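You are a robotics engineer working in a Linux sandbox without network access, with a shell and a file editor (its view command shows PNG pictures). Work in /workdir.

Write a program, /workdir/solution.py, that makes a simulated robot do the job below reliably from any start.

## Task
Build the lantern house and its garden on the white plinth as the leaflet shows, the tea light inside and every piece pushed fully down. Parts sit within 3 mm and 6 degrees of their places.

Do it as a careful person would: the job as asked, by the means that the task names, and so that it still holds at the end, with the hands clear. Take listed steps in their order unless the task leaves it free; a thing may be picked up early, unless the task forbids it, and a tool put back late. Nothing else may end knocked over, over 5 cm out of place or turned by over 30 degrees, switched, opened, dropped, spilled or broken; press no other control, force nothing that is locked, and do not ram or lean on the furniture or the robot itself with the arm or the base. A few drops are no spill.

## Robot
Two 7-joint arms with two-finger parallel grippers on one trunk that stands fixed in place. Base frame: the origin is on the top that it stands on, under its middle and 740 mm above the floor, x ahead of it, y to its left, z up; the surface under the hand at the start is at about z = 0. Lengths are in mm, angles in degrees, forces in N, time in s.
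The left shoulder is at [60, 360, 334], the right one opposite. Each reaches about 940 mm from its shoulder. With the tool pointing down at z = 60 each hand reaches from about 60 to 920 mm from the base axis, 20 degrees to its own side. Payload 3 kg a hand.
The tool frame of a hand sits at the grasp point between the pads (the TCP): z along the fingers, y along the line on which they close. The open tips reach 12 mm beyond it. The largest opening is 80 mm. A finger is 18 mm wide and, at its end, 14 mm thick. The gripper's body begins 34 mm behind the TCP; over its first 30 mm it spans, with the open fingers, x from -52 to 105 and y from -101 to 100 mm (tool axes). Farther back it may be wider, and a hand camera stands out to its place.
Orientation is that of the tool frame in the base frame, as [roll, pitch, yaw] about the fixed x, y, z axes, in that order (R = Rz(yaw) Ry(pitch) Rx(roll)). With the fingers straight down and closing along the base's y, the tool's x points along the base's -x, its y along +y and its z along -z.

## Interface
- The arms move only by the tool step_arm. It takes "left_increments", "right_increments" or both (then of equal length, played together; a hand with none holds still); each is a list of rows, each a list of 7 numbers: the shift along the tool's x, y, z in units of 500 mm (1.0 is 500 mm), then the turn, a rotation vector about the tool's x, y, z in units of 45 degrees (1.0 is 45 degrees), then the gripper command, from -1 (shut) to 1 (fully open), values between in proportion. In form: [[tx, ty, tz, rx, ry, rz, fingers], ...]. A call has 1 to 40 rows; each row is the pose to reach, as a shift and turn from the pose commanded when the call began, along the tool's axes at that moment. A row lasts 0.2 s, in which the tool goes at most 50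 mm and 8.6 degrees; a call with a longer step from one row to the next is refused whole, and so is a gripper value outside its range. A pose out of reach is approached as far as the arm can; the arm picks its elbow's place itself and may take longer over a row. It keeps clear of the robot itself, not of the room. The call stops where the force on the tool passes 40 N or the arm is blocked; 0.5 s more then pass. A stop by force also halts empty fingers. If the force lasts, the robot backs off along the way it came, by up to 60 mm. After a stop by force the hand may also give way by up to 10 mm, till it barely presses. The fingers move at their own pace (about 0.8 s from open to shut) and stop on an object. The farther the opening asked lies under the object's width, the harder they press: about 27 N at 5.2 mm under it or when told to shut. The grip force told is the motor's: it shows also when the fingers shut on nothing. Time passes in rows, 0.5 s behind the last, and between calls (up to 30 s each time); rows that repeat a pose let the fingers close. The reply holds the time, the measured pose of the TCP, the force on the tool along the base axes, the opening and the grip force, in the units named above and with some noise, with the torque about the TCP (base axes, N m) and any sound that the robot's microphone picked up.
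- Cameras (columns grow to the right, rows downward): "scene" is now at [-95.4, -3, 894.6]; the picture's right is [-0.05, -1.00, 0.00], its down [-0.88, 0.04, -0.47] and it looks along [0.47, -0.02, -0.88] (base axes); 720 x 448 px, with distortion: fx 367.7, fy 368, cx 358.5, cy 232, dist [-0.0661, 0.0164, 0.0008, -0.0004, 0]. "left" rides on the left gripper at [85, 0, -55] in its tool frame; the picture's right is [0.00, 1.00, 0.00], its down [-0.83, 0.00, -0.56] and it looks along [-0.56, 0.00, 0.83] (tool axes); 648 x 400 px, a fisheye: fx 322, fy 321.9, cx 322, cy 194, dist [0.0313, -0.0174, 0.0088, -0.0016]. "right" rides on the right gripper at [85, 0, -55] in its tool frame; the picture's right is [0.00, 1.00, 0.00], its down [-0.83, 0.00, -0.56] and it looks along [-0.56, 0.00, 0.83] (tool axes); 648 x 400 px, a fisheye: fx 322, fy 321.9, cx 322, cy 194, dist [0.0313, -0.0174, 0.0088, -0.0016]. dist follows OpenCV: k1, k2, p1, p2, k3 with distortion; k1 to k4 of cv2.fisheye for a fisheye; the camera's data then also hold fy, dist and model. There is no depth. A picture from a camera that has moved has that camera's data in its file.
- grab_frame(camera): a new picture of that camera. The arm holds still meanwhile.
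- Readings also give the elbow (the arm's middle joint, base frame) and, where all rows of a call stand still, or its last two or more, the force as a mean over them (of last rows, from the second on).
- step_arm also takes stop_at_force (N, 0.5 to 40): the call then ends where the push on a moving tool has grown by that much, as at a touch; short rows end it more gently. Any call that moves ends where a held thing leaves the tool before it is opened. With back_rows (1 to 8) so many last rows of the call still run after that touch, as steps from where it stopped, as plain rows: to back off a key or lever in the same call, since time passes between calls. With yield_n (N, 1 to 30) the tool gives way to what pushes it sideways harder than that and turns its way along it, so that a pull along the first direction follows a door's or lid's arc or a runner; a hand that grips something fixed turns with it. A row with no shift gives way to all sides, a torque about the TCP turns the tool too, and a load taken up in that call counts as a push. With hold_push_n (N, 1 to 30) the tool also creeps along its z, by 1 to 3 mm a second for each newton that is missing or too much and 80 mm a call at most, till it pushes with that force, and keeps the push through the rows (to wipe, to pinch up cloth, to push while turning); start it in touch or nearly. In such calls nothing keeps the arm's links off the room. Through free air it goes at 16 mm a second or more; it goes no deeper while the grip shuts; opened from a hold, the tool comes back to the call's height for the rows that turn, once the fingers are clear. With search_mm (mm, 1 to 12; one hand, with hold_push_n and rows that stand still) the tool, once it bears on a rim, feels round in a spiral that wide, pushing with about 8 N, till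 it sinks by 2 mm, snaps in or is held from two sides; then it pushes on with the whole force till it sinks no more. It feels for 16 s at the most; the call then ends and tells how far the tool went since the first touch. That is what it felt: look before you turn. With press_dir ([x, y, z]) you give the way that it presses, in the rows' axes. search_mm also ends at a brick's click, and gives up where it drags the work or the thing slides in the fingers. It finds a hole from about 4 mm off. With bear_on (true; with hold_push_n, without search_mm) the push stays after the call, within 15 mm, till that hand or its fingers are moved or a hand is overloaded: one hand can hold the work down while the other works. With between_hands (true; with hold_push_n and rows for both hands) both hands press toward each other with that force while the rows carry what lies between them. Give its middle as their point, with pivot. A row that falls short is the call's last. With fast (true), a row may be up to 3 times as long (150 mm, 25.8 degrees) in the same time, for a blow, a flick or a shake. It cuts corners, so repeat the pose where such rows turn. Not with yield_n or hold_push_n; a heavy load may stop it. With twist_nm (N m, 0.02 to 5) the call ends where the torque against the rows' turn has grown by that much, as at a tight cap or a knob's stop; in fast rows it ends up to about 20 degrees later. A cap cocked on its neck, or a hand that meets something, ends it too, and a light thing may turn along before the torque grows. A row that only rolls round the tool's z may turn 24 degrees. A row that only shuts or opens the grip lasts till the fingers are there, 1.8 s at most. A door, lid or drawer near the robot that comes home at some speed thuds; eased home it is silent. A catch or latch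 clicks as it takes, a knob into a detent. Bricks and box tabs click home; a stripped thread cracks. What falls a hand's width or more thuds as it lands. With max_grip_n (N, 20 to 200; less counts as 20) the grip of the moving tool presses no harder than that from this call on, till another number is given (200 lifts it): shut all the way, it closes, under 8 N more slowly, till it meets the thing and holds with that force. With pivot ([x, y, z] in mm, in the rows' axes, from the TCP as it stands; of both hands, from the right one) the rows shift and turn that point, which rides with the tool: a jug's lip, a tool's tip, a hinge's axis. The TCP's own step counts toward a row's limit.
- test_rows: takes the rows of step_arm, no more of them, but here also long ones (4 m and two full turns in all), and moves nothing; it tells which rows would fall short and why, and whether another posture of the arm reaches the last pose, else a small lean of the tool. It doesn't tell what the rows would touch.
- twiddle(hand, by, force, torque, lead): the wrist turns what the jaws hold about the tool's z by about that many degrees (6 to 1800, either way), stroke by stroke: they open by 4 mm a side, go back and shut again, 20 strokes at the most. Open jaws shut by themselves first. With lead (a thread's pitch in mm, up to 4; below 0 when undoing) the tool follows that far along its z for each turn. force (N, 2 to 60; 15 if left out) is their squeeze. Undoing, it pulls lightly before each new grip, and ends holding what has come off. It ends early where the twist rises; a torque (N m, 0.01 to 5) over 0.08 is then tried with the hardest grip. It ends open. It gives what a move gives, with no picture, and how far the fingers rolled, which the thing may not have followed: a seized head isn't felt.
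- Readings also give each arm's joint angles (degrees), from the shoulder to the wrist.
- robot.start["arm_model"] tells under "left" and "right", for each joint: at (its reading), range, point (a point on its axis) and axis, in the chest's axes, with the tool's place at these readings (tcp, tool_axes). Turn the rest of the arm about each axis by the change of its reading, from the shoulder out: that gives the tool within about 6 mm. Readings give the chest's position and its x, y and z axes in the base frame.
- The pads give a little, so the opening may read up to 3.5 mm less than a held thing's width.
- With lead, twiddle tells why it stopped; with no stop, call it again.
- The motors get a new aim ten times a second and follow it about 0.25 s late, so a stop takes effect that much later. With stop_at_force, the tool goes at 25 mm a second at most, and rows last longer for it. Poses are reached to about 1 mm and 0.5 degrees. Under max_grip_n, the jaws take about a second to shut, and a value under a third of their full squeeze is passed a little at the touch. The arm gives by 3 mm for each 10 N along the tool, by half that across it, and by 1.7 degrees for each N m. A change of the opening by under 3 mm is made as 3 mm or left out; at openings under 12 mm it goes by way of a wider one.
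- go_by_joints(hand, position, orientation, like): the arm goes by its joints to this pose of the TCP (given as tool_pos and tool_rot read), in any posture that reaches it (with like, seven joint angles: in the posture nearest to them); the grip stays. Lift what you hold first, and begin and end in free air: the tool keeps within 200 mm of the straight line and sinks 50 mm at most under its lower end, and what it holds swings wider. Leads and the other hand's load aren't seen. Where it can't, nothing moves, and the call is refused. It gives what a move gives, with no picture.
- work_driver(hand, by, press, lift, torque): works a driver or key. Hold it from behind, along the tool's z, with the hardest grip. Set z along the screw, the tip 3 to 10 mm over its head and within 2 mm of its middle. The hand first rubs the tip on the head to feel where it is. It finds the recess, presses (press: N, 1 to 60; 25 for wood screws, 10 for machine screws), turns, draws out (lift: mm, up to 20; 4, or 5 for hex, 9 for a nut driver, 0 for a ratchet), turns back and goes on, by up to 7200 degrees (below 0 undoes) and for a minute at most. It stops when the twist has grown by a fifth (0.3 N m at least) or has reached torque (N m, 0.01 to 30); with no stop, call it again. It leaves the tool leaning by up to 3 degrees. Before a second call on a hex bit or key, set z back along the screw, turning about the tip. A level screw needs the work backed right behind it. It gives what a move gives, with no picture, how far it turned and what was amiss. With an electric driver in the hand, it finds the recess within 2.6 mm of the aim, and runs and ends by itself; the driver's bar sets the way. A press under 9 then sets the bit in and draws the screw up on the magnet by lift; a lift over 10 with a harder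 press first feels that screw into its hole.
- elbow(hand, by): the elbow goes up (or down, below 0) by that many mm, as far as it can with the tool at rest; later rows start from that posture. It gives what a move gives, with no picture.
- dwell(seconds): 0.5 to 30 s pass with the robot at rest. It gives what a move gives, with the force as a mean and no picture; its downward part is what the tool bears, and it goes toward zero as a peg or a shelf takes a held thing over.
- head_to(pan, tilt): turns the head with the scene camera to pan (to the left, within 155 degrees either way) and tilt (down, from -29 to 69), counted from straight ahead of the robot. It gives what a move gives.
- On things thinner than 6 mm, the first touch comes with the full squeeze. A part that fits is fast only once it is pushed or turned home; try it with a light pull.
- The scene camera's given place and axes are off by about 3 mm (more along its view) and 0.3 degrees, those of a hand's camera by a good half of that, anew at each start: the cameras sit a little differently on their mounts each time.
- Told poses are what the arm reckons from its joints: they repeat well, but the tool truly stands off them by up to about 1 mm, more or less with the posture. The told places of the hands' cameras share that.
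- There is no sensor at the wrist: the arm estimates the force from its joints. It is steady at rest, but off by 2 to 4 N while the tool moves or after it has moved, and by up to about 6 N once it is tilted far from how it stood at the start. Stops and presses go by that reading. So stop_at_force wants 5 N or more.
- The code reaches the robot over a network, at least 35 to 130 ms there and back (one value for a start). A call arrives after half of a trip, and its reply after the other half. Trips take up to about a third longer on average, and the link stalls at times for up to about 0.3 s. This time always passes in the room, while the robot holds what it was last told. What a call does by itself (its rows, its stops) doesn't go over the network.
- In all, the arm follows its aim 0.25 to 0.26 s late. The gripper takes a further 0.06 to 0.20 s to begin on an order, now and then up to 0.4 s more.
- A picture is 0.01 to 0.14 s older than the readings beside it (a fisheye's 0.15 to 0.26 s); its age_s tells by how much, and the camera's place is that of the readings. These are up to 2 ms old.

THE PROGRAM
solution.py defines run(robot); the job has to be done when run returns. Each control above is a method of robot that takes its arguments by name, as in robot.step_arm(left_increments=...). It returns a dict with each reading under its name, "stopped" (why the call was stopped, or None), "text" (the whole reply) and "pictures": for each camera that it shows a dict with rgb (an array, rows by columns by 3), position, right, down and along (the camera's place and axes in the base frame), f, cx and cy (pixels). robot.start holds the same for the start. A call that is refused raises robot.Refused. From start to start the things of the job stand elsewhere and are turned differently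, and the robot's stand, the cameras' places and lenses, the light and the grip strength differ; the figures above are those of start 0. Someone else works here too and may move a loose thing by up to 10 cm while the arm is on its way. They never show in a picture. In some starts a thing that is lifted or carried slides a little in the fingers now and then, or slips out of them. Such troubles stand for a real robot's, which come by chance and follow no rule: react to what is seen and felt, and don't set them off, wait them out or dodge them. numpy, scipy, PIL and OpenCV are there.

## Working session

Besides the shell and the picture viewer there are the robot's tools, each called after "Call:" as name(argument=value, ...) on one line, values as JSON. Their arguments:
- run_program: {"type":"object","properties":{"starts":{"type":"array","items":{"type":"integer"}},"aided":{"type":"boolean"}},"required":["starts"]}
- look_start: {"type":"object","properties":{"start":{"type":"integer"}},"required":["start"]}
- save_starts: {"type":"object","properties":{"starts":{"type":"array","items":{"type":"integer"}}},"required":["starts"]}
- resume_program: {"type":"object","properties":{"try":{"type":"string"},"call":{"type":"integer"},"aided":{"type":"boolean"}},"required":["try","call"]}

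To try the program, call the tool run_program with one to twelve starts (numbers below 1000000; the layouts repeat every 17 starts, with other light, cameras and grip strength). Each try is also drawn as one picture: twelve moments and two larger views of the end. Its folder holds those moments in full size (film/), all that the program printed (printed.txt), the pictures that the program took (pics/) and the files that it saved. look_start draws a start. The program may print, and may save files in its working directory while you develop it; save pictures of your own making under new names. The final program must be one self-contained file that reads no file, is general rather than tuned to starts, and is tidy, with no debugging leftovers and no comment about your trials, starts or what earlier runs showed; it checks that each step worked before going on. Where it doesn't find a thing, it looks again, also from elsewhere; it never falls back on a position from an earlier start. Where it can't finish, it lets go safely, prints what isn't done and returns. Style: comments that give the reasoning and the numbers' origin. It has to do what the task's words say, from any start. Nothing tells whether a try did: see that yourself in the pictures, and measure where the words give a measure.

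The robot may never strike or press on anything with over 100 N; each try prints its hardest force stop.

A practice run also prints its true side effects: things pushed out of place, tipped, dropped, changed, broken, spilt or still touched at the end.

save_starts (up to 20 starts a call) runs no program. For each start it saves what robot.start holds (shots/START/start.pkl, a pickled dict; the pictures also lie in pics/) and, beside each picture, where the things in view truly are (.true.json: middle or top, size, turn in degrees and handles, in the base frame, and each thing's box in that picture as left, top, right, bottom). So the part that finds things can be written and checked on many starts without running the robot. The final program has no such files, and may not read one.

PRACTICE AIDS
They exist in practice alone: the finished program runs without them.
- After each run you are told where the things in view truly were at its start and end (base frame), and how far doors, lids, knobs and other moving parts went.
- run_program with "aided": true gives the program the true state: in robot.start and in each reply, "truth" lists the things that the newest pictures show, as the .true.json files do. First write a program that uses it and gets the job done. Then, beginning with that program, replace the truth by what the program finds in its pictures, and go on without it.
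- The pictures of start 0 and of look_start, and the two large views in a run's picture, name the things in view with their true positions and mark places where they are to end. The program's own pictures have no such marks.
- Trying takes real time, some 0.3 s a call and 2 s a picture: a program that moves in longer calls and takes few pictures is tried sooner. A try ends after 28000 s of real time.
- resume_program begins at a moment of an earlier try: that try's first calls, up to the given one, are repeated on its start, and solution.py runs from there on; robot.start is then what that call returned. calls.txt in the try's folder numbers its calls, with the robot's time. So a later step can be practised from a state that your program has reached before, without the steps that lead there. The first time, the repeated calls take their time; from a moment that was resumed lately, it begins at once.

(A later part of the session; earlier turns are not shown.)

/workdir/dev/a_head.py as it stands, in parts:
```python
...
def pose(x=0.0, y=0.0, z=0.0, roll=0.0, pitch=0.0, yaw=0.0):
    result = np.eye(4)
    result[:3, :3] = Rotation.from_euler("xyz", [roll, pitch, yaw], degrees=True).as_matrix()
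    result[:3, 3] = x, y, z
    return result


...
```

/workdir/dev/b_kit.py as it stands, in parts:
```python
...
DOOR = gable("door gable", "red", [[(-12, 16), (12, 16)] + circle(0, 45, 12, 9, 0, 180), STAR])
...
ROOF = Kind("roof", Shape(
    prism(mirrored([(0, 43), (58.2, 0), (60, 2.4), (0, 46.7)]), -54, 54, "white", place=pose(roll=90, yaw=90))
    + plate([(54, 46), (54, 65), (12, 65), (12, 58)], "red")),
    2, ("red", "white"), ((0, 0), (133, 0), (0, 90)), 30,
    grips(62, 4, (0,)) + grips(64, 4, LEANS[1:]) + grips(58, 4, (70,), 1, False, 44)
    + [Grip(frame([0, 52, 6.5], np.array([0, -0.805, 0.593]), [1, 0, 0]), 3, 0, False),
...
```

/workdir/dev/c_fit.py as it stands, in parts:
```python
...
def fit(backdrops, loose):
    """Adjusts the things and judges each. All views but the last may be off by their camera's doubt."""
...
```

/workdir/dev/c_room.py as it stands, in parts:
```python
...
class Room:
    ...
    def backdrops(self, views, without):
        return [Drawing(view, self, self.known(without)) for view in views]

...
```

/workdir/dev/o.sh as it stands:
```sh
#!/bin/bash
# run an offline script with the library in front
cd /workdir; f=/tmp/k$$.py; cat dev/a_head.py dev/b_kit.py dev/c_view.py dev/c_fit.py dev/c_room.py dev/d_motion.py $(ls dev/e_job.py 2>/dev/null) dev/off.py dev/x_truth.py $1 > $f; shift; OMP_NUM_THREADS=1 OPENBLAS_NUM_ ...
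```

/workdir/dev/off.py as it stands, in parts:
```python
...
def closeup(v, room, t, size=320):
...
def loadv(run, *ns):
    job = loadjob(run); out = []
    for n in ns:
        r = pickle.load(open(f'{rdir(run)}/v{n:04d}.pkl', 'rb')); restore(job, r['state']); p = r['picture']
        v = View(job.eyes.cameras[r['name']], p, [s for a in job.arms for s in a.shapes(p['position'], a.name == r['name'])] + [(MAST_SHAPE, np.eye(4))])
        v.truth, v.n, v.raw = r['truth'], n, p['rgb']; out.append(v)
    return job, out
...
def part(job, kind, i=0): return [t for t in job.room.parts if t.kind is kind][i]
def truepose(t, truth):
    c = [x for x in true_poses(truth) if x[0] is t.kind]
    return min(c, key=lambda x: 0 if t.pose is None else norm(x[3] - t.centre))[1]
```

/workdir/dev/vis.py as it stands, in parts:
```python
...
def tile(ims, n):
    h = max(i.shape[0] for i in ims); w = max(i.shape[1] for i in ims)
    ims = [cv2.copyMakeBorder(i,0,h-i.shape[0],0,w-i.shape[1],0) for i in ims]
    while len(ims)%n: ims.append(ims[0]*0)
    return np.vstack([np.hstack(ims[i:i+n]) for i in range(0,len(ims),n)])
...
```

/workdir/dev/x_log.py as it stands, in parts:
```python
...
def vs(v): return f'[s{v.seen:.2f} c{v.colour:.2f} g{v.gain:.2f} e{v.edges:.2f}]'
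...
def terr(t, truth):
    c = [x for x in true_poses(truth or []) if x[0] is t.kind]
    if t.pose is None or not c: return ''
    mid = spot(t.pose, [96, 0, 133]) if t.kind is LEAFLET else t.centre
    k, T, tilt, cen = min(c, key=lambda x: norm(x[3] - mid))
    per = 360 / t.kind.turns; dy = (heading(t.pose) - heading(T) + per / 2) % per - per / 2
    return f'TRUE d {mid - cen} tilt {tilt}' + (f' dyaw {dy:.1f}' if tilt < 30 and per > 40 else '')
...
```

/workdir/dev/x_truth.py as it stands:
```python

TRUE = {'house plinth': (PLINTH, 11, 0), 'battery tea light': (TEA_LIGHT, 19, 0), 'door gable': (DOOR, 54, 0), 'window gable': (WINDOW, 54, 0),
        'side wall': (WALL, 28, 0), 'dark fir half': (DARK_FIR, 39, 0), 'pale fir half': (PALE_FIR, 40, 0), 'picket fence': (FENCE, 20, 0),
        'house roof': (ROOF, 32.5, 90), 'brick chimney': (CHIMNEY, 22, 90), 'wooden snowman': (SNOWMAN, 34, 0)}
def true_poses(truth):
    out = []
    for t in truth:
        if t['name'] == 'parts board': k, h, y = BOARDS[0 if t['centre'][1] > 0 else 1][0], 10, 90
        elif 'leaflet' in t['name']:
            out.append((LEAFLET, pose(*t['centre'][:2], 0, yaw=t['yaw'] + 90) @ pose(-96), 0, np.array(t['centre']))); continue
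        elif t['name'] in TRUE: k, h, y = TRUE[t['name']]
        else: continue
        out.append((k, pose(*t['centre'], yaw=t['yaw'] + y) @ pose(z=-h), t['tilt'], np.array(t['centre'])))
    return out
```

Call:
run_program(starts=[8,0,5], aided=true)

```text
start 8: the program ran to its end; ended at 885 s after 556 calls; force stops 0; side effects: none; picture: runs/017_start8/film.png
truly, at the start (base frame, mm): house plinth middle [352.0, 33.0, 11.0], turned -86.0 degrees; battery tea light middle [274.0, 258.0, 27.0], turned 88.0 degrees; door gable middle [440.0, 295.0, 62.0], turned -90.0 degrees; window gable middle [505.0, 295.0, 62.0], turned -90.0 degrees; side wall middle [310.0, 295.0, 36.0], turned -90.0 degrees; dark fir half middle [375.0, 425.0, 47.0], turned -90.0 degrees; pale fir half middle [440.0, -335.0, 48.0], turned -90.0 degrees; picket fence middle [310.0, -335.0, 28.0], turned -90.0 degrees; side wall middle [375.0, 295.0, 36.0], turned -90.0 degrees; dark fir half middle [440.0, 425.0, 47.0], turned -90.0 degrees; pale fir half middle [500.0, -335.0, 48.0], turned -90.0 degrees; picket fence middle [370.0, -335.0, 28.0], turned -90.0 degrees; house roof middle [440.0, -210.0, 41.0], turned -90.0 degrees; brick chimney middle [347.0, -217.0, 30.0], turned 100.0 degrees; wooden snowman middle [346.0, -161.0, 42.0], turned 158.0 degrees; house leaflet middle [630.0, 45.0, 133.0], turned -90.0 degrees
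truly, at the end (base frame, mm): house plinth middle [352.0, 33.0, 11.0], turned -86.0 degrees; door gable middle [339.0, 32.0, 60.0], turned -86.0 degrees; window gable middle [410.0, 37.0, 60.0], turned -86.0 degrees; side wall middle [378.0, -6.0, 46.0], turned -176.0 degrees; dark fir half middle [308.0, 476.0, 10.0], turned 176.0 degrees; pale fir half middle [440.0, -335.0, 48.0], turned -90.0 degrees; picket fence middle [310.0, -335.0, 28.0], turned -90.0 degrees; side wall middle [372.0, 74.0, 46.0], turned -176.0 degrees; dark fir half middle [437.0, 426.0, 47.0], turned -90.0 degrees; pale fir half middle [500.0, -335.0, 48.0], turned -90.0 degrees; picket fence middle [370.0, -335.0, 28.0], turned -90.0 degrees; house roof middle [374.0, 34.0, 103.0], turned -86.0 degrees; brick chimney middle [347.0, -217.0, 30.0], turned 100.0 degrees; wooden snowman middle [346.0, -161.0, 42.0], turned 158.0 degrees; parts board middle [377.0, 350.0, 10.0], turned -90.0 degrees; parts board middle [380.0, -260.0, 10.0], turned -90.0 degrees
Trying again, as the door gable does not sit in its place.
Trying again, as the door gable does not sit in its place.
Trying again, as the door gable does not sit in its place.
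Trying again, as the roof does not go in.
Trying again, as the left arm did not arrive (stopped (left hand): the held thing left the tool; the commanded pose is now the measured one).
Trying again, as the roof does not go in.
Trying again, as the roof does not go in.
Trying again, as the roof does not go in.
Trying again, as the left arm did not arrive (stopped (left hand): the held thing left the tool; the commanded pose is now the measured one).
Trying again, as the roof is not where it was.
Stopped, as the roof is not where it was. Not done: roof, chimney, dark fir half, dark fir half, pale fir half, pale fir half, picket fence, picket fence, snowman.

start 0: the program ran to its end; ended at 770 s after 405 calls; force stops 0; side effects: none; picture: runs/017_start0/film.png
truly, at the start (base frame, mm): house plinth middle [409.0, 40.0, 11.0], turned -89.0 degrees; battery tea light middle [175.0, 249.0, 19.0], turned 171.0 degrees; door gable middle [440.0, 295.0, 62.0], turned -90.0 degrees; window gable middle [505.0, 295.0, 62.0], turned -90.0 degrees; side wall middle [310.0, 295.0, 36.0], turned -90.0 degrees; dark fir half middle [375.0, 425.0, 47.0], turned -90.0 degrees; pale fir half middle [440.0, -335.0, 48.0], turned -90.0 degrees; picket fence middle [310.0, -335.0, 28.0], turned -90.0 degrees; side wall middle [375.0, 295.0, 36.0], turned -90.0 degrees; dark fir half middle [440.0, 425.0, 47.0], turned -90.0 degrees; pale fir half middle [500.0, -335.0, 48.0], turned -90.0 degrees; picket fence middle [370.0, -335.0, 28.0], turned -90.0 degrees; house roof middle [429.0, -200.0, 41.0], turned 50.0 degrees; brick chimney middle [314.0, -252.0, 30.0], turned -168.0 degrees; wooden snowman middle [317.0, -137.0, 42.0], turned 46.0 degrees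; house leaflet middle [630.0, 45.0, 133.0], turned -90.0 degrees
truly, at the end (base frame, mm): house plinth middle [410.0, 40.0, 11.0], turned -89.0 degrees; door gable middle [396.0, 39.0, 60.0], turned -89.0 degrees; window gable middle [468.0, 41.0, 60.0], turned -89.0 degrees; side wall middle [433.0, 0.0, 46.0], turned -179.0 degrees; dark fir half middle [375.0, 425.0, 47.0], turned -90.0 degrees; pale fir half middle [440.0, -335.0, 48.0], turned -90.0 degrees; picket fence middle [310.0, -335.0, 28.0], turned -90.0 degrees; side wall middle [431.0, 80.0, 46.0], turned -179.0 degrees; dark fir half middle [440.0, 425.0, 47.0], turned -90.0 degrees; pale fir half middle [500.0, -335.0, 48.0], turned -90.0 degrees; picket fence middle [370.0, -335.0, 28.0], turned -90.0 degrees; house roof middle [432.0, 40.0, 103.0], turned 91.0 degrees; brick chimney middle [314.0, -252.0, 30.0], turned -168.0 degrees; wooden snowman middle [317.0, -137.0, 42.0], turned 46.0 degrees; parts board middle [380.0, 350.0, 10.0], turned -90.0 degrees; parts board middle [380.0, -260.0, 10.0], turned -90.0 degrees
Trying again, as the tea light has moved.
Trying again, as the roof does not go in.
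Trying again, as the roof does not go in.
Trying again, as the roof does not go in.
Trying again, as the left arm did not arrive (stopped (left hand): the held thing left the tool; the commanded pose is now the measured one).
Trying again, as the roof is not where it was.
Trying again, as the roof is not where it was.
Trying again, as the roof is not where it was.
Stopped, as the roof is not where it was. Not done: roof, chimney, dark fir half, dark fir half, pale fir half, pale fir half, picket fence, picket fence, snowman.

start 5: the program ran to its end; ended at 288 s after 103 calls; force stops 0; side effects: none; picture: runs/017_start5/film.png
truly, at the start (base frame, mm): house plinth middle [305.0, 58.0, 11.0], turned -161.0 degrees; battery tea light middle [228.0, 333.0, 24.0], turned 11.0 degrees; door gable middle [447.0, 352.0, 62.0], turned -86.0 degrees; window gable middle [512.0, 356.0, 62.0], turned -86.0 degrees; side wall middle [318.0, 343.0, 36.0], turned -86.0 degrees; dark fir half middle [374.0, 477.0, 47.0], turned -86.0 degrees; pale fir half middle [440.0, -335.0, 48.0], turned -90.0 degrees; picket fence middle [310.0, -335.0, 28.0], turned -90.0 degrees; side wall middle [383.0, 348.0, 36.0], turned -86.0 degrees; dark fir half middle [439.0, 482.0, 47.0], turned -86.0 degrees; pale fir half middle [500.0, -335.0, 48.0], turned -90.0 degrees; picket fence middle [370.0, -335.0, 28.0], turned -90.0 degrees; house roof middle [440.0, -210.0, 41.0], turned -90.0 degrees; brick chimney middle [305.0, -235.0, 30.0], turned -90.0 degrees; wooden snowman middle [354.0, -231.0, 42.0], turned -38.0 degrees; house leaflet middle [630.0, 45.0, 133.0], turned -90.0 degrees
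truly, at the end (base frame, mm): house plinth middle [305.0, 58.0, 11.0], turned -161.0 degrees; battery tea light middle [228.0, 333.0, 24.0], turned 11.0 degrees; door gable middle [447.0, 352.0, 62.0], turned -86.0 degrees; window gable middle [512.0, 356.0, 62.0], turned -86.0 degrees; side wall middle [318.0, 343.0, 36.0], turned -86.0 degrees; dark fir half middle [374.0, 477.0, 47.0], turned -86.0 degrees; pale fir half middle [440.0, -335.0, 48.0], turned -90.0 degrees; picket fence middle [310.0, -335.0, 28.0], turned -90.0 degrees; side wall middle [383.0, 348.0, 36.0], turned -86.0 degrees; dark fir half middle [439.0, 482.0, 47.0], turned -86.0 degrees; pale fir half middle [500.0, -335.0, 48.0], turned -90.0 degrees; picket fence middle [370.0, -335.0, 28.0], turned -90.0 degrees; house roof middle [440.0, -210.0, 41.0], turned -90.0 degrees; brick chimney middle [305.0, -235.0, 30.0], turned -90.0 degrees; wooden snowman middle [354.0, -231.0, 42.0], turned -38.0 degrees; parts board middle [384.0, 403.0, 10.0], turned -86.0 degrees
Trying again, as no tea light can be reached.
Trying again, as no tea light can be reached.
Trying again, as no tea light can be reached.
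Trying again, as no tea light can be reached.
Trying again, as no tea light can be reached.
Trying again, as no tea light can be reached.
Trying again, as no tea light can be reached.
Stopped, as no tea light can be reached. Not done: tea light, door gable, window gable, side wall, side wall, roof, chimney, dark fir half, dark fir half, pale fir half, pale fir half, picket fence, picket fence, snowman.
```

```bash
cd /workdir; cut -c1-200 runs/017_start8/log.txt | head -150
```

```text
  locate* plinth [7] True [s0.98 c0.91 g0.82 e0.98] [349.2  30.9  11. ] yaw -85 lean 0 TRUE d [-2.8 -2.1  0. ] tilt 0 dyaw 0.5 [7.7 6.4 6.3] 0.8s
  locate* house parts board [7] True [s0.58 c0.97 g0.95 e0.83] [377.2 349.1  10. ] yaw 0 lean 0 TRUE d [-2.8 -0.9 -0. ] tilt 0 dyaw 0.1 [6.5 5.3 4.7] 0.9s
  locate* garden parts board [7] True [s0.82 c0.82 g0.79 e0.84] [ 377.5 -263.7   10. ] yaw -0 lean 0  [6.5 5.4 5.2] 0.9s
  locate* leaflet [7] True [s1.00 c0.89 g0.37 e0.69] [612.7  42.1 129.4] yaw 2 lean 0  [5.4 2.3 1.8] 0.6s
  calib [array([-0.6, -1. ,  5. ,  0.9, -1.2,  0.6]), array([ 1.1,  0.3,  1.4, -1.5, -0. ,  0.4]), array([-0.8, -0.8,  0.3,  1.8, -0.2, -0.8])] TRUE d [0.1 0.6 0.4] tilt 0 dyaw 0.4
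  locate* roof [29] True [s0.87 c0.82 g0.63 e0.84] [ 441.5 -210.4   41.7] yaw 180 lean 1 TRUE d [ 1.5 -0.4  0.7] tilt 0 dyaw -0.0 [5.9 4.5 3.4] 0.9s
  locate* snowman [29] False [s0.81 c0.75 g0.55 e0.27] lost  [3.3 2.4 2.3] 1.3s
  locate* chimney [29] True [s0.64 c0.74 g0.43 e0.80] [ 344.6 -215.8   31.4] yaw 175 lean 4 TRUE d [-2.4  1.2  1.4] tilt 0 dyaw -14.6 [4.7 4.3 3.8] 0.8s
  locate* tea light [29] False [s0.85 c1.00 g0.94 e0.25] lost  [4.5 4.3 4.1] 1.0s
  locate* snowman [29, 32, 35] False [s0.54 c0.73 g0.35 e0.31] lost  [2.5 2.4 2.3] 3.4s
  locate* tea light [29, 32, 35] True [s0.92 c0.63 g0.11 e0.85] [273.9 258.2  27.2] yaw 32 lean 2 TRUE d [-0.1  0.2  0.2] tilt 0 [3.9 2.  1.7] 2.8s
  locate* snowman [29, 39, 42] True [s0.77 c0.46 g0.07 e0.75] [ 346.2 -161.    42.2] yaw 35 lean 2 TRUE d [0.2 0.  0.2] tilt 0 [3.4 1.9 1.8] 2.5s
== #43 tea light t=86.8 cpu=23
  locate* tea light [48, 51] True [s0.93 c0.72 g0.32 e0.87] [274.2 258.8  27.2] yaw 6 lean 0 TRUE d [0.2 0.8 0.2] tilt 0 [4.9 4.8 3. ] 1.6s
  plan 4.6 ('right', 38, 58, 0, 2) 2.4s
  locate tea light [48, 51, 58] True [s0.93 c0.68 g0.17 e0.88] [274.3 259.   26.5] yaw 4 lean 1 TRUE d [ 0.3  1.  -0.5] tilt 0 [4.5] 0.2s
  #61 take w 35.9 [s0.92 c0.62 g-0.07 e0.88]
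  hold tea light [68, 69] [s0.93 c0.86 g0.28 e0.69] [-0.1  0.7 -1.  -0.1  0.   0.1] w 35.9 TRUE d [0.  0.7 0.6] tilt 1
      #70 {} [  0.5  -0.5 -18.8  -0.   -0.2   0.2] f [ 1.1 -0.6 -0.1] t 139.2
      #71 {} [-0.3  0.4 -7.  -0.   0.3 -0.2] f [-0.8 -1.2 -1.2] t 140.4
      #72 {'stop_a': 6} [ 0.1  0.6 -0.2 -0.  -0.2 -0.2] f [-1.6 -0.9  1.3] t 141.3
      #73 {'hold_p': 5} [-0.3  0.3 -0.1 -0.1 -0.1 -0.2] f [-2.3 -0.7  6.1] t 143.1
      #74 {'hold_p': 15} [-1.1  0.9  0.  -0.2 -0.2 -0.2] f [-2.6 -1.  14.9] t 145.3
      #75 {} [-1.1  1.   0.  -0.2 -0.2 -0.2] f [-2.3 -0.8 12.7] t 146.0
  confirm tea light [79, 80] [s0.89 c0.80 g0.16 e0.89] [-0.5  0.2 -0.  -0.4  0.1  1.1] TRUE d [-0.1  0.6  0.4] tilt 0
== #81 door gable t=154.9 cpu=34
  locate house parts board [87] True [s0.48 c0.91 g0.90 e0.65] [380.9 351.2   9.9] yaw 0 lean 0 TRUE d [ 0.9  1.2 -0.1] tilt 0 dyaw 0.1 [5.3 5.2] 0.2s
  locate door gable [87] True [s0.92 c0.87 g0.83 e0.75] [441.1 296.1  63.1] yaw 90 lean 0 TRUE d [1.1 1.1 1.1] tilt 0 dyaw 0.0 [6.] 0.1s
  plan 1.3 ('right', 4, 24, 0, 3) 0.3s
  locate door gable [87, 94] True [s0.92 c0.87 g0.78 e0.75] [439.8 296.2  63.3] yaw 90 lean 0 TRUE d [-0.2  1.2  1.3] tilt 0 dyaw -0.2 [5.3] 0.1s
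  #97 take w 3.4 [s0.50 c0.97 g0.57 e0.76]
  hold door gable [105, 106] [s0.86 c0.84 g0.76 e0.72] [-0.9  0.5  0.3 -0.   0.1  0.1] w 3.4 TRUE d [-0.7  2.  -0.1] tilt 0 dyaw 0.2
      #107 {} [ -0.3   0.3 -26.9  -0.    0.3  -0.2] f [-0.9  0.2 -0.6] t 194.4
      #108 {} [ -0.2   0.2 -15.7  -0.    0.3  -0.2] f [ 0.3  0.4 -0.7] t 195.8
      #109 {'stop_a': 6} [-0.2 -0.2 -0.2 -0.  -0.2  0.3] f [-0.4 -0.4 -0.8] t 197.2
      #110 {'hold_p': 5} [-0.4 -0.6 -0.  -0.  -0.1  0.3] f [-1.6 -2.3  5.5] t 198.9
      #111 {'hold_p': 15} [-0.6 -0.8  0.1  0.1 -0.2  0.3] f [-3.3 -3.  13.2] t 201.1
      #112 {} [-0.6 -0.8  0.1 -0.  -0.2  0.3] f [-3.3 -2.9 12.9] t 201.9
  confirm door gable [116, 117] [s0.89 c0.80 g0.69 e0.63] [-1.9  0.5  1.5  0.3 -0.  -0.3] TRUE d [0.1 3.4 1.8] tilt 0 dyaw 0.1
Trying again, as the door gable does not sit in its place.
== #117 door gable t=206.3 cpu=38
  locate* door gable [125, 128] True [s0.93 c0.78 g0.73 e0.67] [339.   32.3  61.2] yaw -86 lean 1 TRUE d [1.  0.3 1.2] tilt 0 dyaw 0.1 [5.2 3.9 2.4] 1.7s
  plan 1.1 ('right', 4, 24, 0, 3) 0.4s
  locate door gable [125, 128, 134] True [s0.91 c0.81 g0.76 e0.75] [338.1  32.8  61.5] yaw -86 lean 0 TRUE d [0.1 0.8 1.5] tilt 0 dyaw 0.1 [5.2 5.1] 0.4s
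  #137 take w 3.4 [s0.52 c0.93 g0.69 e0.98]
  hold door gable [144, 145] [s0.88 c0.84 g0.76 e0.77] [-0.7  0.3  0.8  0.1  0.   0.2] w 3.4 TRUE d [0.1 1.8 0.8] tilt 0 dyaw -0.5
      #146 {} [ -0.6  -0.6 -26.9  -0.1   0.4  -0.1] f [-0.4 -1.6 -0.7] t 255.1
      #147 {} [  1.1  -0.3 -14.8  -0.1  -0.1  -0.1] f [-1.6 -0.1 -1.2] t 256.2
    #148 step_arm ["stopped in row 4 (right hand): the force on the tool changed by as much as was asked; the commanded pose now lies on the row's line, as far along as t"]
      #148 {'stop_a': 6} [-0.6 -0.5 -0.4  0.  -0.   0.4] f [ 0.7 -1.9 -0.8] t 258.0
      #149 {'hold_p': 5} [-0.4 -0.6 -0.3  0.  -0.1  0.4] f [-0.9 -2.6  3.3] t 259.8
      #150 {'hold_p': 15} [-0.8 -1.2 -0.   0.  -0.1  0.3] f [-1.4 -5.8 15.9] t 261.9
      #151 {} [-0.8 -1.1 -0.   0.  -0.1  0.3] f [-1.  -5.4 13.6] t 262.7
  confirm door gable [155, 156] [s0.89 c0.82 g0.72 e0.61] [-1.7  0.3  1.1  0.3  0.  -0.1] TRUE d [-0.1  3.1  1.5] tilt 0 dyaw 0.3
Trying again, as the door gable does not sit in its place.
== #156 door gable t=267.6 cpu=44
  locate* door gable [164, 167] True [s0.93 c0.79 g0.72 e0.66] [338.9  32.9  61.6] yaw -86 lean 1 TRUE d [0.9 0.9 1.6] tilt 0 dyaw -0.2 [5.1 3.9 2.8] 1.9s
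  plan 1.1 ('right', 4, 24, 0, 3) 0.4s
  locate door gable [164, 167, 173] True [s0.93 c0.80 g0.73 e0.66] [338.   32.7  61.8] yaw -86 lean 0 TRUE d [-0.   0.7  1.8] tilt 0 dyaw 0.5 [4.8 4.8] 0.4s
  #176 take w 3.4 [s0.50 c0.90 g0.61 e0.96]
  hold door gable [183, 184] [s0.87 c0.82 g0.75 e0.73] [-1.   0.5  1.4  0.  -0.2  0.2] w 3.4 TRUE d [-0.6  2.   0.4] tilt 0 dyaw -0.5
      #185 {} [ -0.4   0.1 -26.8  -0.1  -0.2  -0.1] f [-1.  -0.8 -1.8] t 314.1
      #186 {} [ -0.5  -0.1 -14.8  -0.1  -0.2   0.2] f [ 0.4  0.1 -1.1] t 315.3
      #187 {'stop_a': 6} [ 0.1 -0.3 -0.2 -0.2 -0.1 -0.1] f [-2.   0.   1.5] t 316.7
      #188 {'hold_p': 5} [ 0.1 -0.6 -0.1 -0.1 -0.1 -0.2] f [-2.4 -1.2  4.9] t 318.4
      #189 {'hold_p': 15} [-0.1 -0.8 -0.1  0.  -0.2 -0.1] f [-3.3 -2.1 14.4] t 320.6
      #190 {} [-0.1 -0.8 -0.1  0.  -0.2 -0.1] f [-3.  -2.  14.5] t 321.4
  confirm door gable [194, 195] [s0.89 c0.77 g0.66 e0.65] [-2.3  0.7  1.6  0.4  0.2  0. ] TRUE d [-0.   3.6  2. ] tilt 0 dyaw -0.6
Trying again, as the door gable does not sit in its place.
== #195 door gable t=326.3 cpu=49
  locate* door gable [203, 206] True [s0.93 c0.78 g0.73 e0.67] [339.1  32.4  61.3] yaw -86 lean 1 TRUE d [1.1 0.4 1.3] tilt 0 dyaw -0.5 [5.2 3.9 2.8] 1.2s
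  plan 1.1 ('right', 4, 24, 0, 3) 0.3s
  locate door gable [203, 206, 212] True [s0.93 c0.81 g0.75 e0.73] [338.1  32.8  61.4] yaw -85 lean 0 TRUE d [0.1 0.8 1.4] tilt 0 dyaw -0.3 [5.1 4.8] 0.4s
  #215 take w 3.4 [s0.51 c0.94 g0.69 e0.97]
  hold door gable [222, 223] [s0.86 c0.83 g0.75 e0.75] [-1.4  0.5  0.8  0.1  1.   0.2] w 3.4 TRUE d [0.1 1.4 0.6] tilt 1 dyaw -0.4
      #224 {} [ -0.7   0.1 -27.3   0.4   0.2  -0.1] f [-0.7  0.2 -0.7] t 371.7
      #225 {} [ -0.3  -0.4 -14.9  -0.1   0.2   0.4] f [-0.5  0.2 -1.4] t 373.1
      #226 {'stop_a': 6} [-0.3 -0.2 -0.5 -0.1 -0.3 -0. ] f [ 0.  -0.3  0.4] t 374.4
      #227 {'hold_p': 5} [-0.7 -0.2 -0.1 -0.   0.  -0. ] f [ 0.6 -2.3  7.3] t 376.2
      #228 {'hold_p': 15} [-0.6 -0.8 -0.1 -0.  -0.2 -0. ] f [-1.7 -1.9 14.4] t 378.4
      #229 {} [-0.6 -0.7 -0.1 -0.  -0.2 -0. ] f [-1.8 -1.9 14.3] t 379.1
  confirm door gable [233, 234] [s0.90 c0.80 g0.71 e0.66] [-1.2  0.1  1.   0.1 -0.2  0.1] TRUE d [-0.1  1.4  0.2] tilt 0 dyaw 0.4
== #235 window gable t=388.2 cpu=54
  locate house parts board [242] True [s0.38 c0.92 g0.90 e0.72] [380.3 350.3   9.9] yaw 0 lean 0 TRUE d [ 1.3  0.3 -0.1] tilt 0 dyaw 0.1 [5.3 4.3] 0.1s
  locate window gable [242] True [s0.93 c0.87 g0.78 e0.81] [505.  295.5  63.4] yaw 90 lean 1 TRUE d [1.  0.5 1.4] tilt 0 dyaw -0.2 [6.1] 0.1s
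  plan 1.5 ('left', 4, 24, 0, 3) 0.2s
  locate window gable [242, 247] True [s0.93 c0.87 g0.77 e0.77] [505.3 295.8  63.4] yaw 90 lean 0 TRUE d [1.3 0.8 1.4] tilt 0 dyaw 0.0 [5.4] 0.1s
  #250 take w 3.4 [s0.52 c0.98 g0.74 e0.68]
  hold window gable [257, 258] [s0.85 c0.89 g0.79 e0.83] [-0.6  0.4  8.8  0.1  0.7 -0.2] w 3.4 TRUE d [1.1 0.4 0.1] tilt 0 dyaw 0.2
      #259 {} [ -0.2  -0.6 -26.5   0.1   0.2   0.2] f [-0.9 -0.2 -0.1] t 421.4
      #260 {} [ -0.3   0.7 -15.5   0.1   0.2   0.2] f [-0.1 -0.4  0.9] t 422.6
      #261 {'stop_a': 6} [ 0.3  0.2 -0.5  0.1 -0.1 -0.3] f [-0.2 -0.1  1.5] t 424.0
      #262 {'hold_p': 5} [-0.1  0.2 -0.2  0.1  0.1 -0.3] f [-0.6 -0.6  5.8] t 425.7
      #263 {'hold_p': 15} [-0.6  0.5  0.  -0.  -0.  -0.4] f [-2.3  2.9 15.1] t 427.9
      #264 {} [-0.6  0.4  0.  -0.  -0.1 -0.3] f [-1.9 -0.3 12.2] t 428.7
  confirm window gable [268, 269] [s0.85 c0.85 g0.81 e0.86] [ 0.4  0.2  0.3  0.1 -0.   0.4] TRUE d [ 0.7 -0.2  0.4] tilt 0 dyaw -0.6
== #270 side wall t=437.5 cpu=57
  locate house parts board [276] True [s0.52 c0.97 g0.97 e0.65] [380.1 351.7   9.8] yaw 0 lean 0 TRUE d [ 1.1  1.7 -0.2] tilt 0 dyaw 0.0 [5.8 5.8] 0.2s
  locate side wall [276] True [s0.90 c0.85 g0.17 e0.84] [309.7 296.6  37.7] yaw 90 lean 3 TRUE d [0.7 1.6 1.7] tilt 0 dyaw -0.4 [4.8] 0.1s
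  plan 1.4 ('right', 4, 24, 0, 2) 0.3s
  locate side wall [276, 283] True [s0.89 c0.84 g0.17 e0.79] [308.2 295.7  37.6] yaw 91 lean 3 TRUE d [-0.8  0.7  1.6] tilt 0 dyaw 0.7 [4.3] 0.1s
  #286 take w 3.1 [s0.78 c0.81 g0.08 e0.67]
  hold side wall [294, 295] [s0.78 c0.93 g0.47 e0.89] [ 0.9  0.5  0.8  0.  -0.6  0.1] w 3.1 TRUE d [-0.5  0.6  0.7] tilt 1 dyaw 0.5
      #296 {} [  1.   -0.1 -82.9  -0.4  -0.2   0.4] f [-0.5  0.  -1. ] t 479.5
      #297 {} [  1.4   0.2 -71.1   0.1   0.1   0.1] f [-1.9 -1.  -1.1] t 480.6
      #298 {'stop_a': 6} [ 0.1  0.1 -0.2  0.1  0.1  0.1] f [-0.8  0.  -0.1] t 484.8
      #299 {'hold_p': 5} [-0.2  0.5 -0.   0.1  0.   0.1] f [-2.2 -1.4  5.5] t 486.6
      #300 {'hold_p': 15} [ 0.   0.6 -0.4  0.   0.   0.1] f [-4.1 -1.6 12.6] t 488.7
      #301 {} [-0.1  0.6 -0.4  0.   0.   0.1] f [-3.9 -1.5 12.5] t 489.5
  confirm side wall [305, 306] [s0.78 c0.61 g0.52 e0.67] [ 0.1  0.1  0.   0.1 -0.1 -0. ] TRUE d [-0.1  1.3  0.4] tilt 0 dyaw 0.4
== #307 side wall t=498.1 cpu=61
  locate house parts board [314] True [s0.63 c0.97 g0.96 e0.69] [378.6 350.7   9.6] yaw 0 lean 0 TRUE d [ 0.6  0.7 -0.4] tilt 0 dyaw 0.1 [6.1 6. ] 0.2s
  locate side wall [314] True [s0.90 c0.95 g0.22 e0.91] [373.9 295.7  37.2] yaw 90 lean 1 TRUE d [0.9 0.7 1.2] tilt 0 dyaw 0.1 [5.4] 0.1s
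  plan 1.4 ('right', 4, 24, 0, 2) 0.3s
  locate side wall [314, 321] True [s0.90 c0.94 g0.21 e0.87] [371.9 295.3  37.4] yaw 90 lean 1 TRUE d [-1.1  0.3  1.4] tilt 0 dyaw 0.2 [4.7] 0.1s
  #324 take w 3.1 [s0.77 c0.85 g0.17 e0.76]
  hold side wall [331, 332] [s0.80 c0.90 g0.55 e0.94] [-0.1  0.4  0.9  0.   0.   0.1] w 3.1 TRUE d [-0.4  0.6  0.5] tilt 0 dyaw 0.4
      #333 {} [ -0.6  -0.2 -82.2   0.    0.   -0. ] f [ 0.1  0.  -0.7] t 539.0
      #334 {} [ -0.3  -0.2 -71.1   0.    0.   -0. ] f [-0.9  0.4 -1. ] t 540.2
      #335 {'stop_a': 6} [-0.3  0.3 -0.5  0.   0.  -0. ] f [ 0.3 -0.1 -0.7] t 544.4
      #336 {'hold_p': 5} [-0.6  0.7 -0.   0.   0.  -0. ] f [-1.9 -1.4  4. ] t 546.1
      #337 {'hold_p': 15} [-0.4  1.3  0.1 -0.1  0.  -0. ] f [-4.5 -3.3 14.9] t 548.3
      #338 {} [-0.4  1.3  0.1 -0.1  0.  -0. ] f [-4.1 -3.  14.8] t 549.1
  confirm side wall [342, 343] [s0.83 c0.87 g0.78 e0.82] [ 0.3  0.5 -0.1  0.3 -0.1  0.1] TRUE d [-1.1  0.9  0.3] tilt 0 dyaw 0.4
== #344 roof t=558.5 cpu=64
  locate* roof [351, 355] True [s0.97 c0.92 g0.82 e0.75] [ 439.6 -209.3   41.8] yaw 0 lean 1 TRUE d [-0.4  0.7  0.8] tilt 0 dyaw 0.2 [6.1 5.6 2.9] 1.6s
  plan 1.3 ('left', 4, 24, 0, 2) 0.1s
  locate roof [351, 355, 363] True [s0.97 c0.94 g0.87 e0.81] [ 440.2 -209.8   43.4] yaw 0 lean 0 TRUE d [0.2 0.2 2.4] tilt 0 dyaw 0.1 [6.3] 0.2s
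  #366 take w 2.7 [s0.94 c0.99 g0.94 e0.88]
  hold roof [374, 375] [s0.81 c0.96 g0.64 e0.66] [ 0.2  0.7 -0.1  0.1 -0.2 -0.1] w 2.7 TRUE d [-0.2  0.4  3. ] tilt 0 dyaw 0.4
      #376 {} [  0.3   0.2 -45.1   0.    0.2  -0. ] f [ 0.3  0.1 -0.1] t 608.5
      #377 {} [  0.   -0.2 -32.6  -0.4   0.1  -0.1] f [-0.8 -0.3 -0.2] t 609.9
    #378 step_arm ["stopped in row 9 (left hand): the force on the tool changed by as much as was asked; the commanded pose now lies on the row's line, as far along as th"]
      #378 {'stop_a': 6} [-0.4  0.1 -2.4  0.   0.1 -0. ] f [-0.1  0.8  1.8] t 612.5
      #379 {'hold_p': 5} [-0.2  0.1 -2.2  0.   0.1 -0. ] f [-0.3  2.3  4.4] t 614.3
      #380 {'hold_p': 15} [-0.9 -0.  -2.1  0.1  0.1 -0.1] f [-1.   4.7 14.2] t 616.5
      #381 {} [-0.8 -0.1 -2.1  0.2  0.1 -0.1] f [-1.   4.4 14.1] t 617.2
  hold roof [384, 385] [s0.78 c0.95 g0.68 e0.65] [ 0.1  0.2 -0.  -0.2 -0.2 -0. ] w 2.7 TRUE d [-0.3  0.6  3.2] tilt 0 dyaw 0.4
      #386 {} [ -0.4  -0.5 -45.3  -0.    0.   -0. ] f [-0.6  0.8 -0.2] t 622.2
      #387 {} [  0.4  -0.3 -33.1  -0.1   0.   -0. ] f [1.  1.3 1.7] t 623.6
      #388 {'stop_a': 6} [-0.6  0.  -2.2 -0.  -0.1 -0.1] f [-1.3 -0.6  4.1] t 625.9
      #389 {'hold_p': 5} [-0.7 -0.1 -2.2 -0.  -0.1 -0.1] f [-1.1 -0.7  4.1] t 627.7
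      #390 {'hold_p': 15} [-1.7 -0.5 -2.3  0.1 -0.1 -0.1] f [-1.9  2.7 14.7] t 629.9
      #391 {} [-1.7 -0.5 -2.3  0.1 -0.2 -0.1] f [-1.8  2.6 14.6] t 630.6
  hold roof [394, 395] [s0.79 c0.96 g0.67 e0.64] [-0.  -0.2  0.1 -0.   0.   0. ] w 2.7 TRUE d [-0.2  0.4  2.9] tilt 0 dyaw 0.4
      #396 {} [ -0.2  -0.5 -45.5  -0.    0.   -0. ] f [-0.5  0.1  0.4] t 635.6
      #397 {} [  0.8  -0.1 -32.9  -0.1   0.   -0. ] f [-1.   0.9  0. ] t 637.1
    #398 step_arm ["stopped in row 9 (left hand): the force on the tool changed by as much as was asked; the commanded pose now lies on the row's line, as far along as th"]
      #398 {'stop_a': 6} [-0.8 -0.3 -2.2  0.3 -0.2  0.3] f [-1.3  0.9  0.8] t 639.7
      #399 {'hold_p': 5} [-0.7 -0.3 -2.1  0.3 -0.2  0.3] f [-1.4  2.2  5.7] t 641.5
```

```bash
cd /workdir; cat > /tmp/a.py <<'EOF'
ims=[]
for run,kind,ns in (('017_start8',DOOR,(87,105,116,117)),('017_start8',ROOF,(351,355,363,374))):
    for n in ns:
        job,(v,)=loadv(run,n); t=part(job,kind); t.pose=truepose(t,v.truth)
        r=fit(job.room.backdrops([v],[t]),{t:(pose(*t.centre),(.3,.3,.2,.1,.1,.3))})[t]; print(n,vs(r),terr(t,v.truth))
        ims.append(closeup(v,job.room,t,500)[0])
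cv2.imwrite('/tmp/a.png',tile(ims,4))
EOF
dev/o.sh /tmp/a.py
```

```text
87 [s0.91 c0.86 g0.82 e0.74] d [1.23 1.05 0.65] tilt 0.0/0 yaw 0.2
105 [s0.88 c0.82 g0.73 e0.64] d [-0.3   0.74 -0.13] tilt 0.1/0 yaw 0.5
116 [s0.87 c0.82 g0.76 e0.59] d [ 0.1   0.35 -0.1 ] tilt 0.1/0 yaw 0.6
117 [s0.51 c0.93 g0.68 e0.90] d [0.07 0.26 0.12] tilt 0.0/0 yaw 0.2
351 [s0.97 c0.90 g0.86 e0.79] d [-0.03  0.08  0.91] tilt 0.2/0 yaw 0.1
355 [s0.94 c0.92 g0.79 e0.70] d [-0.55 -0.08 -0.28] tilt 0.2/0 yaw 0.1
363 [s0.94 c0.99 g0.95 e0.88] d [0.59 0.22 1.43] tilt 0.3/0 yaw 0.1
374 [s0.79 c0.93 g0.79 e0.62] d [-0.13 -0.57  0.53] tilt 0.0/0 yaw 0.3
```

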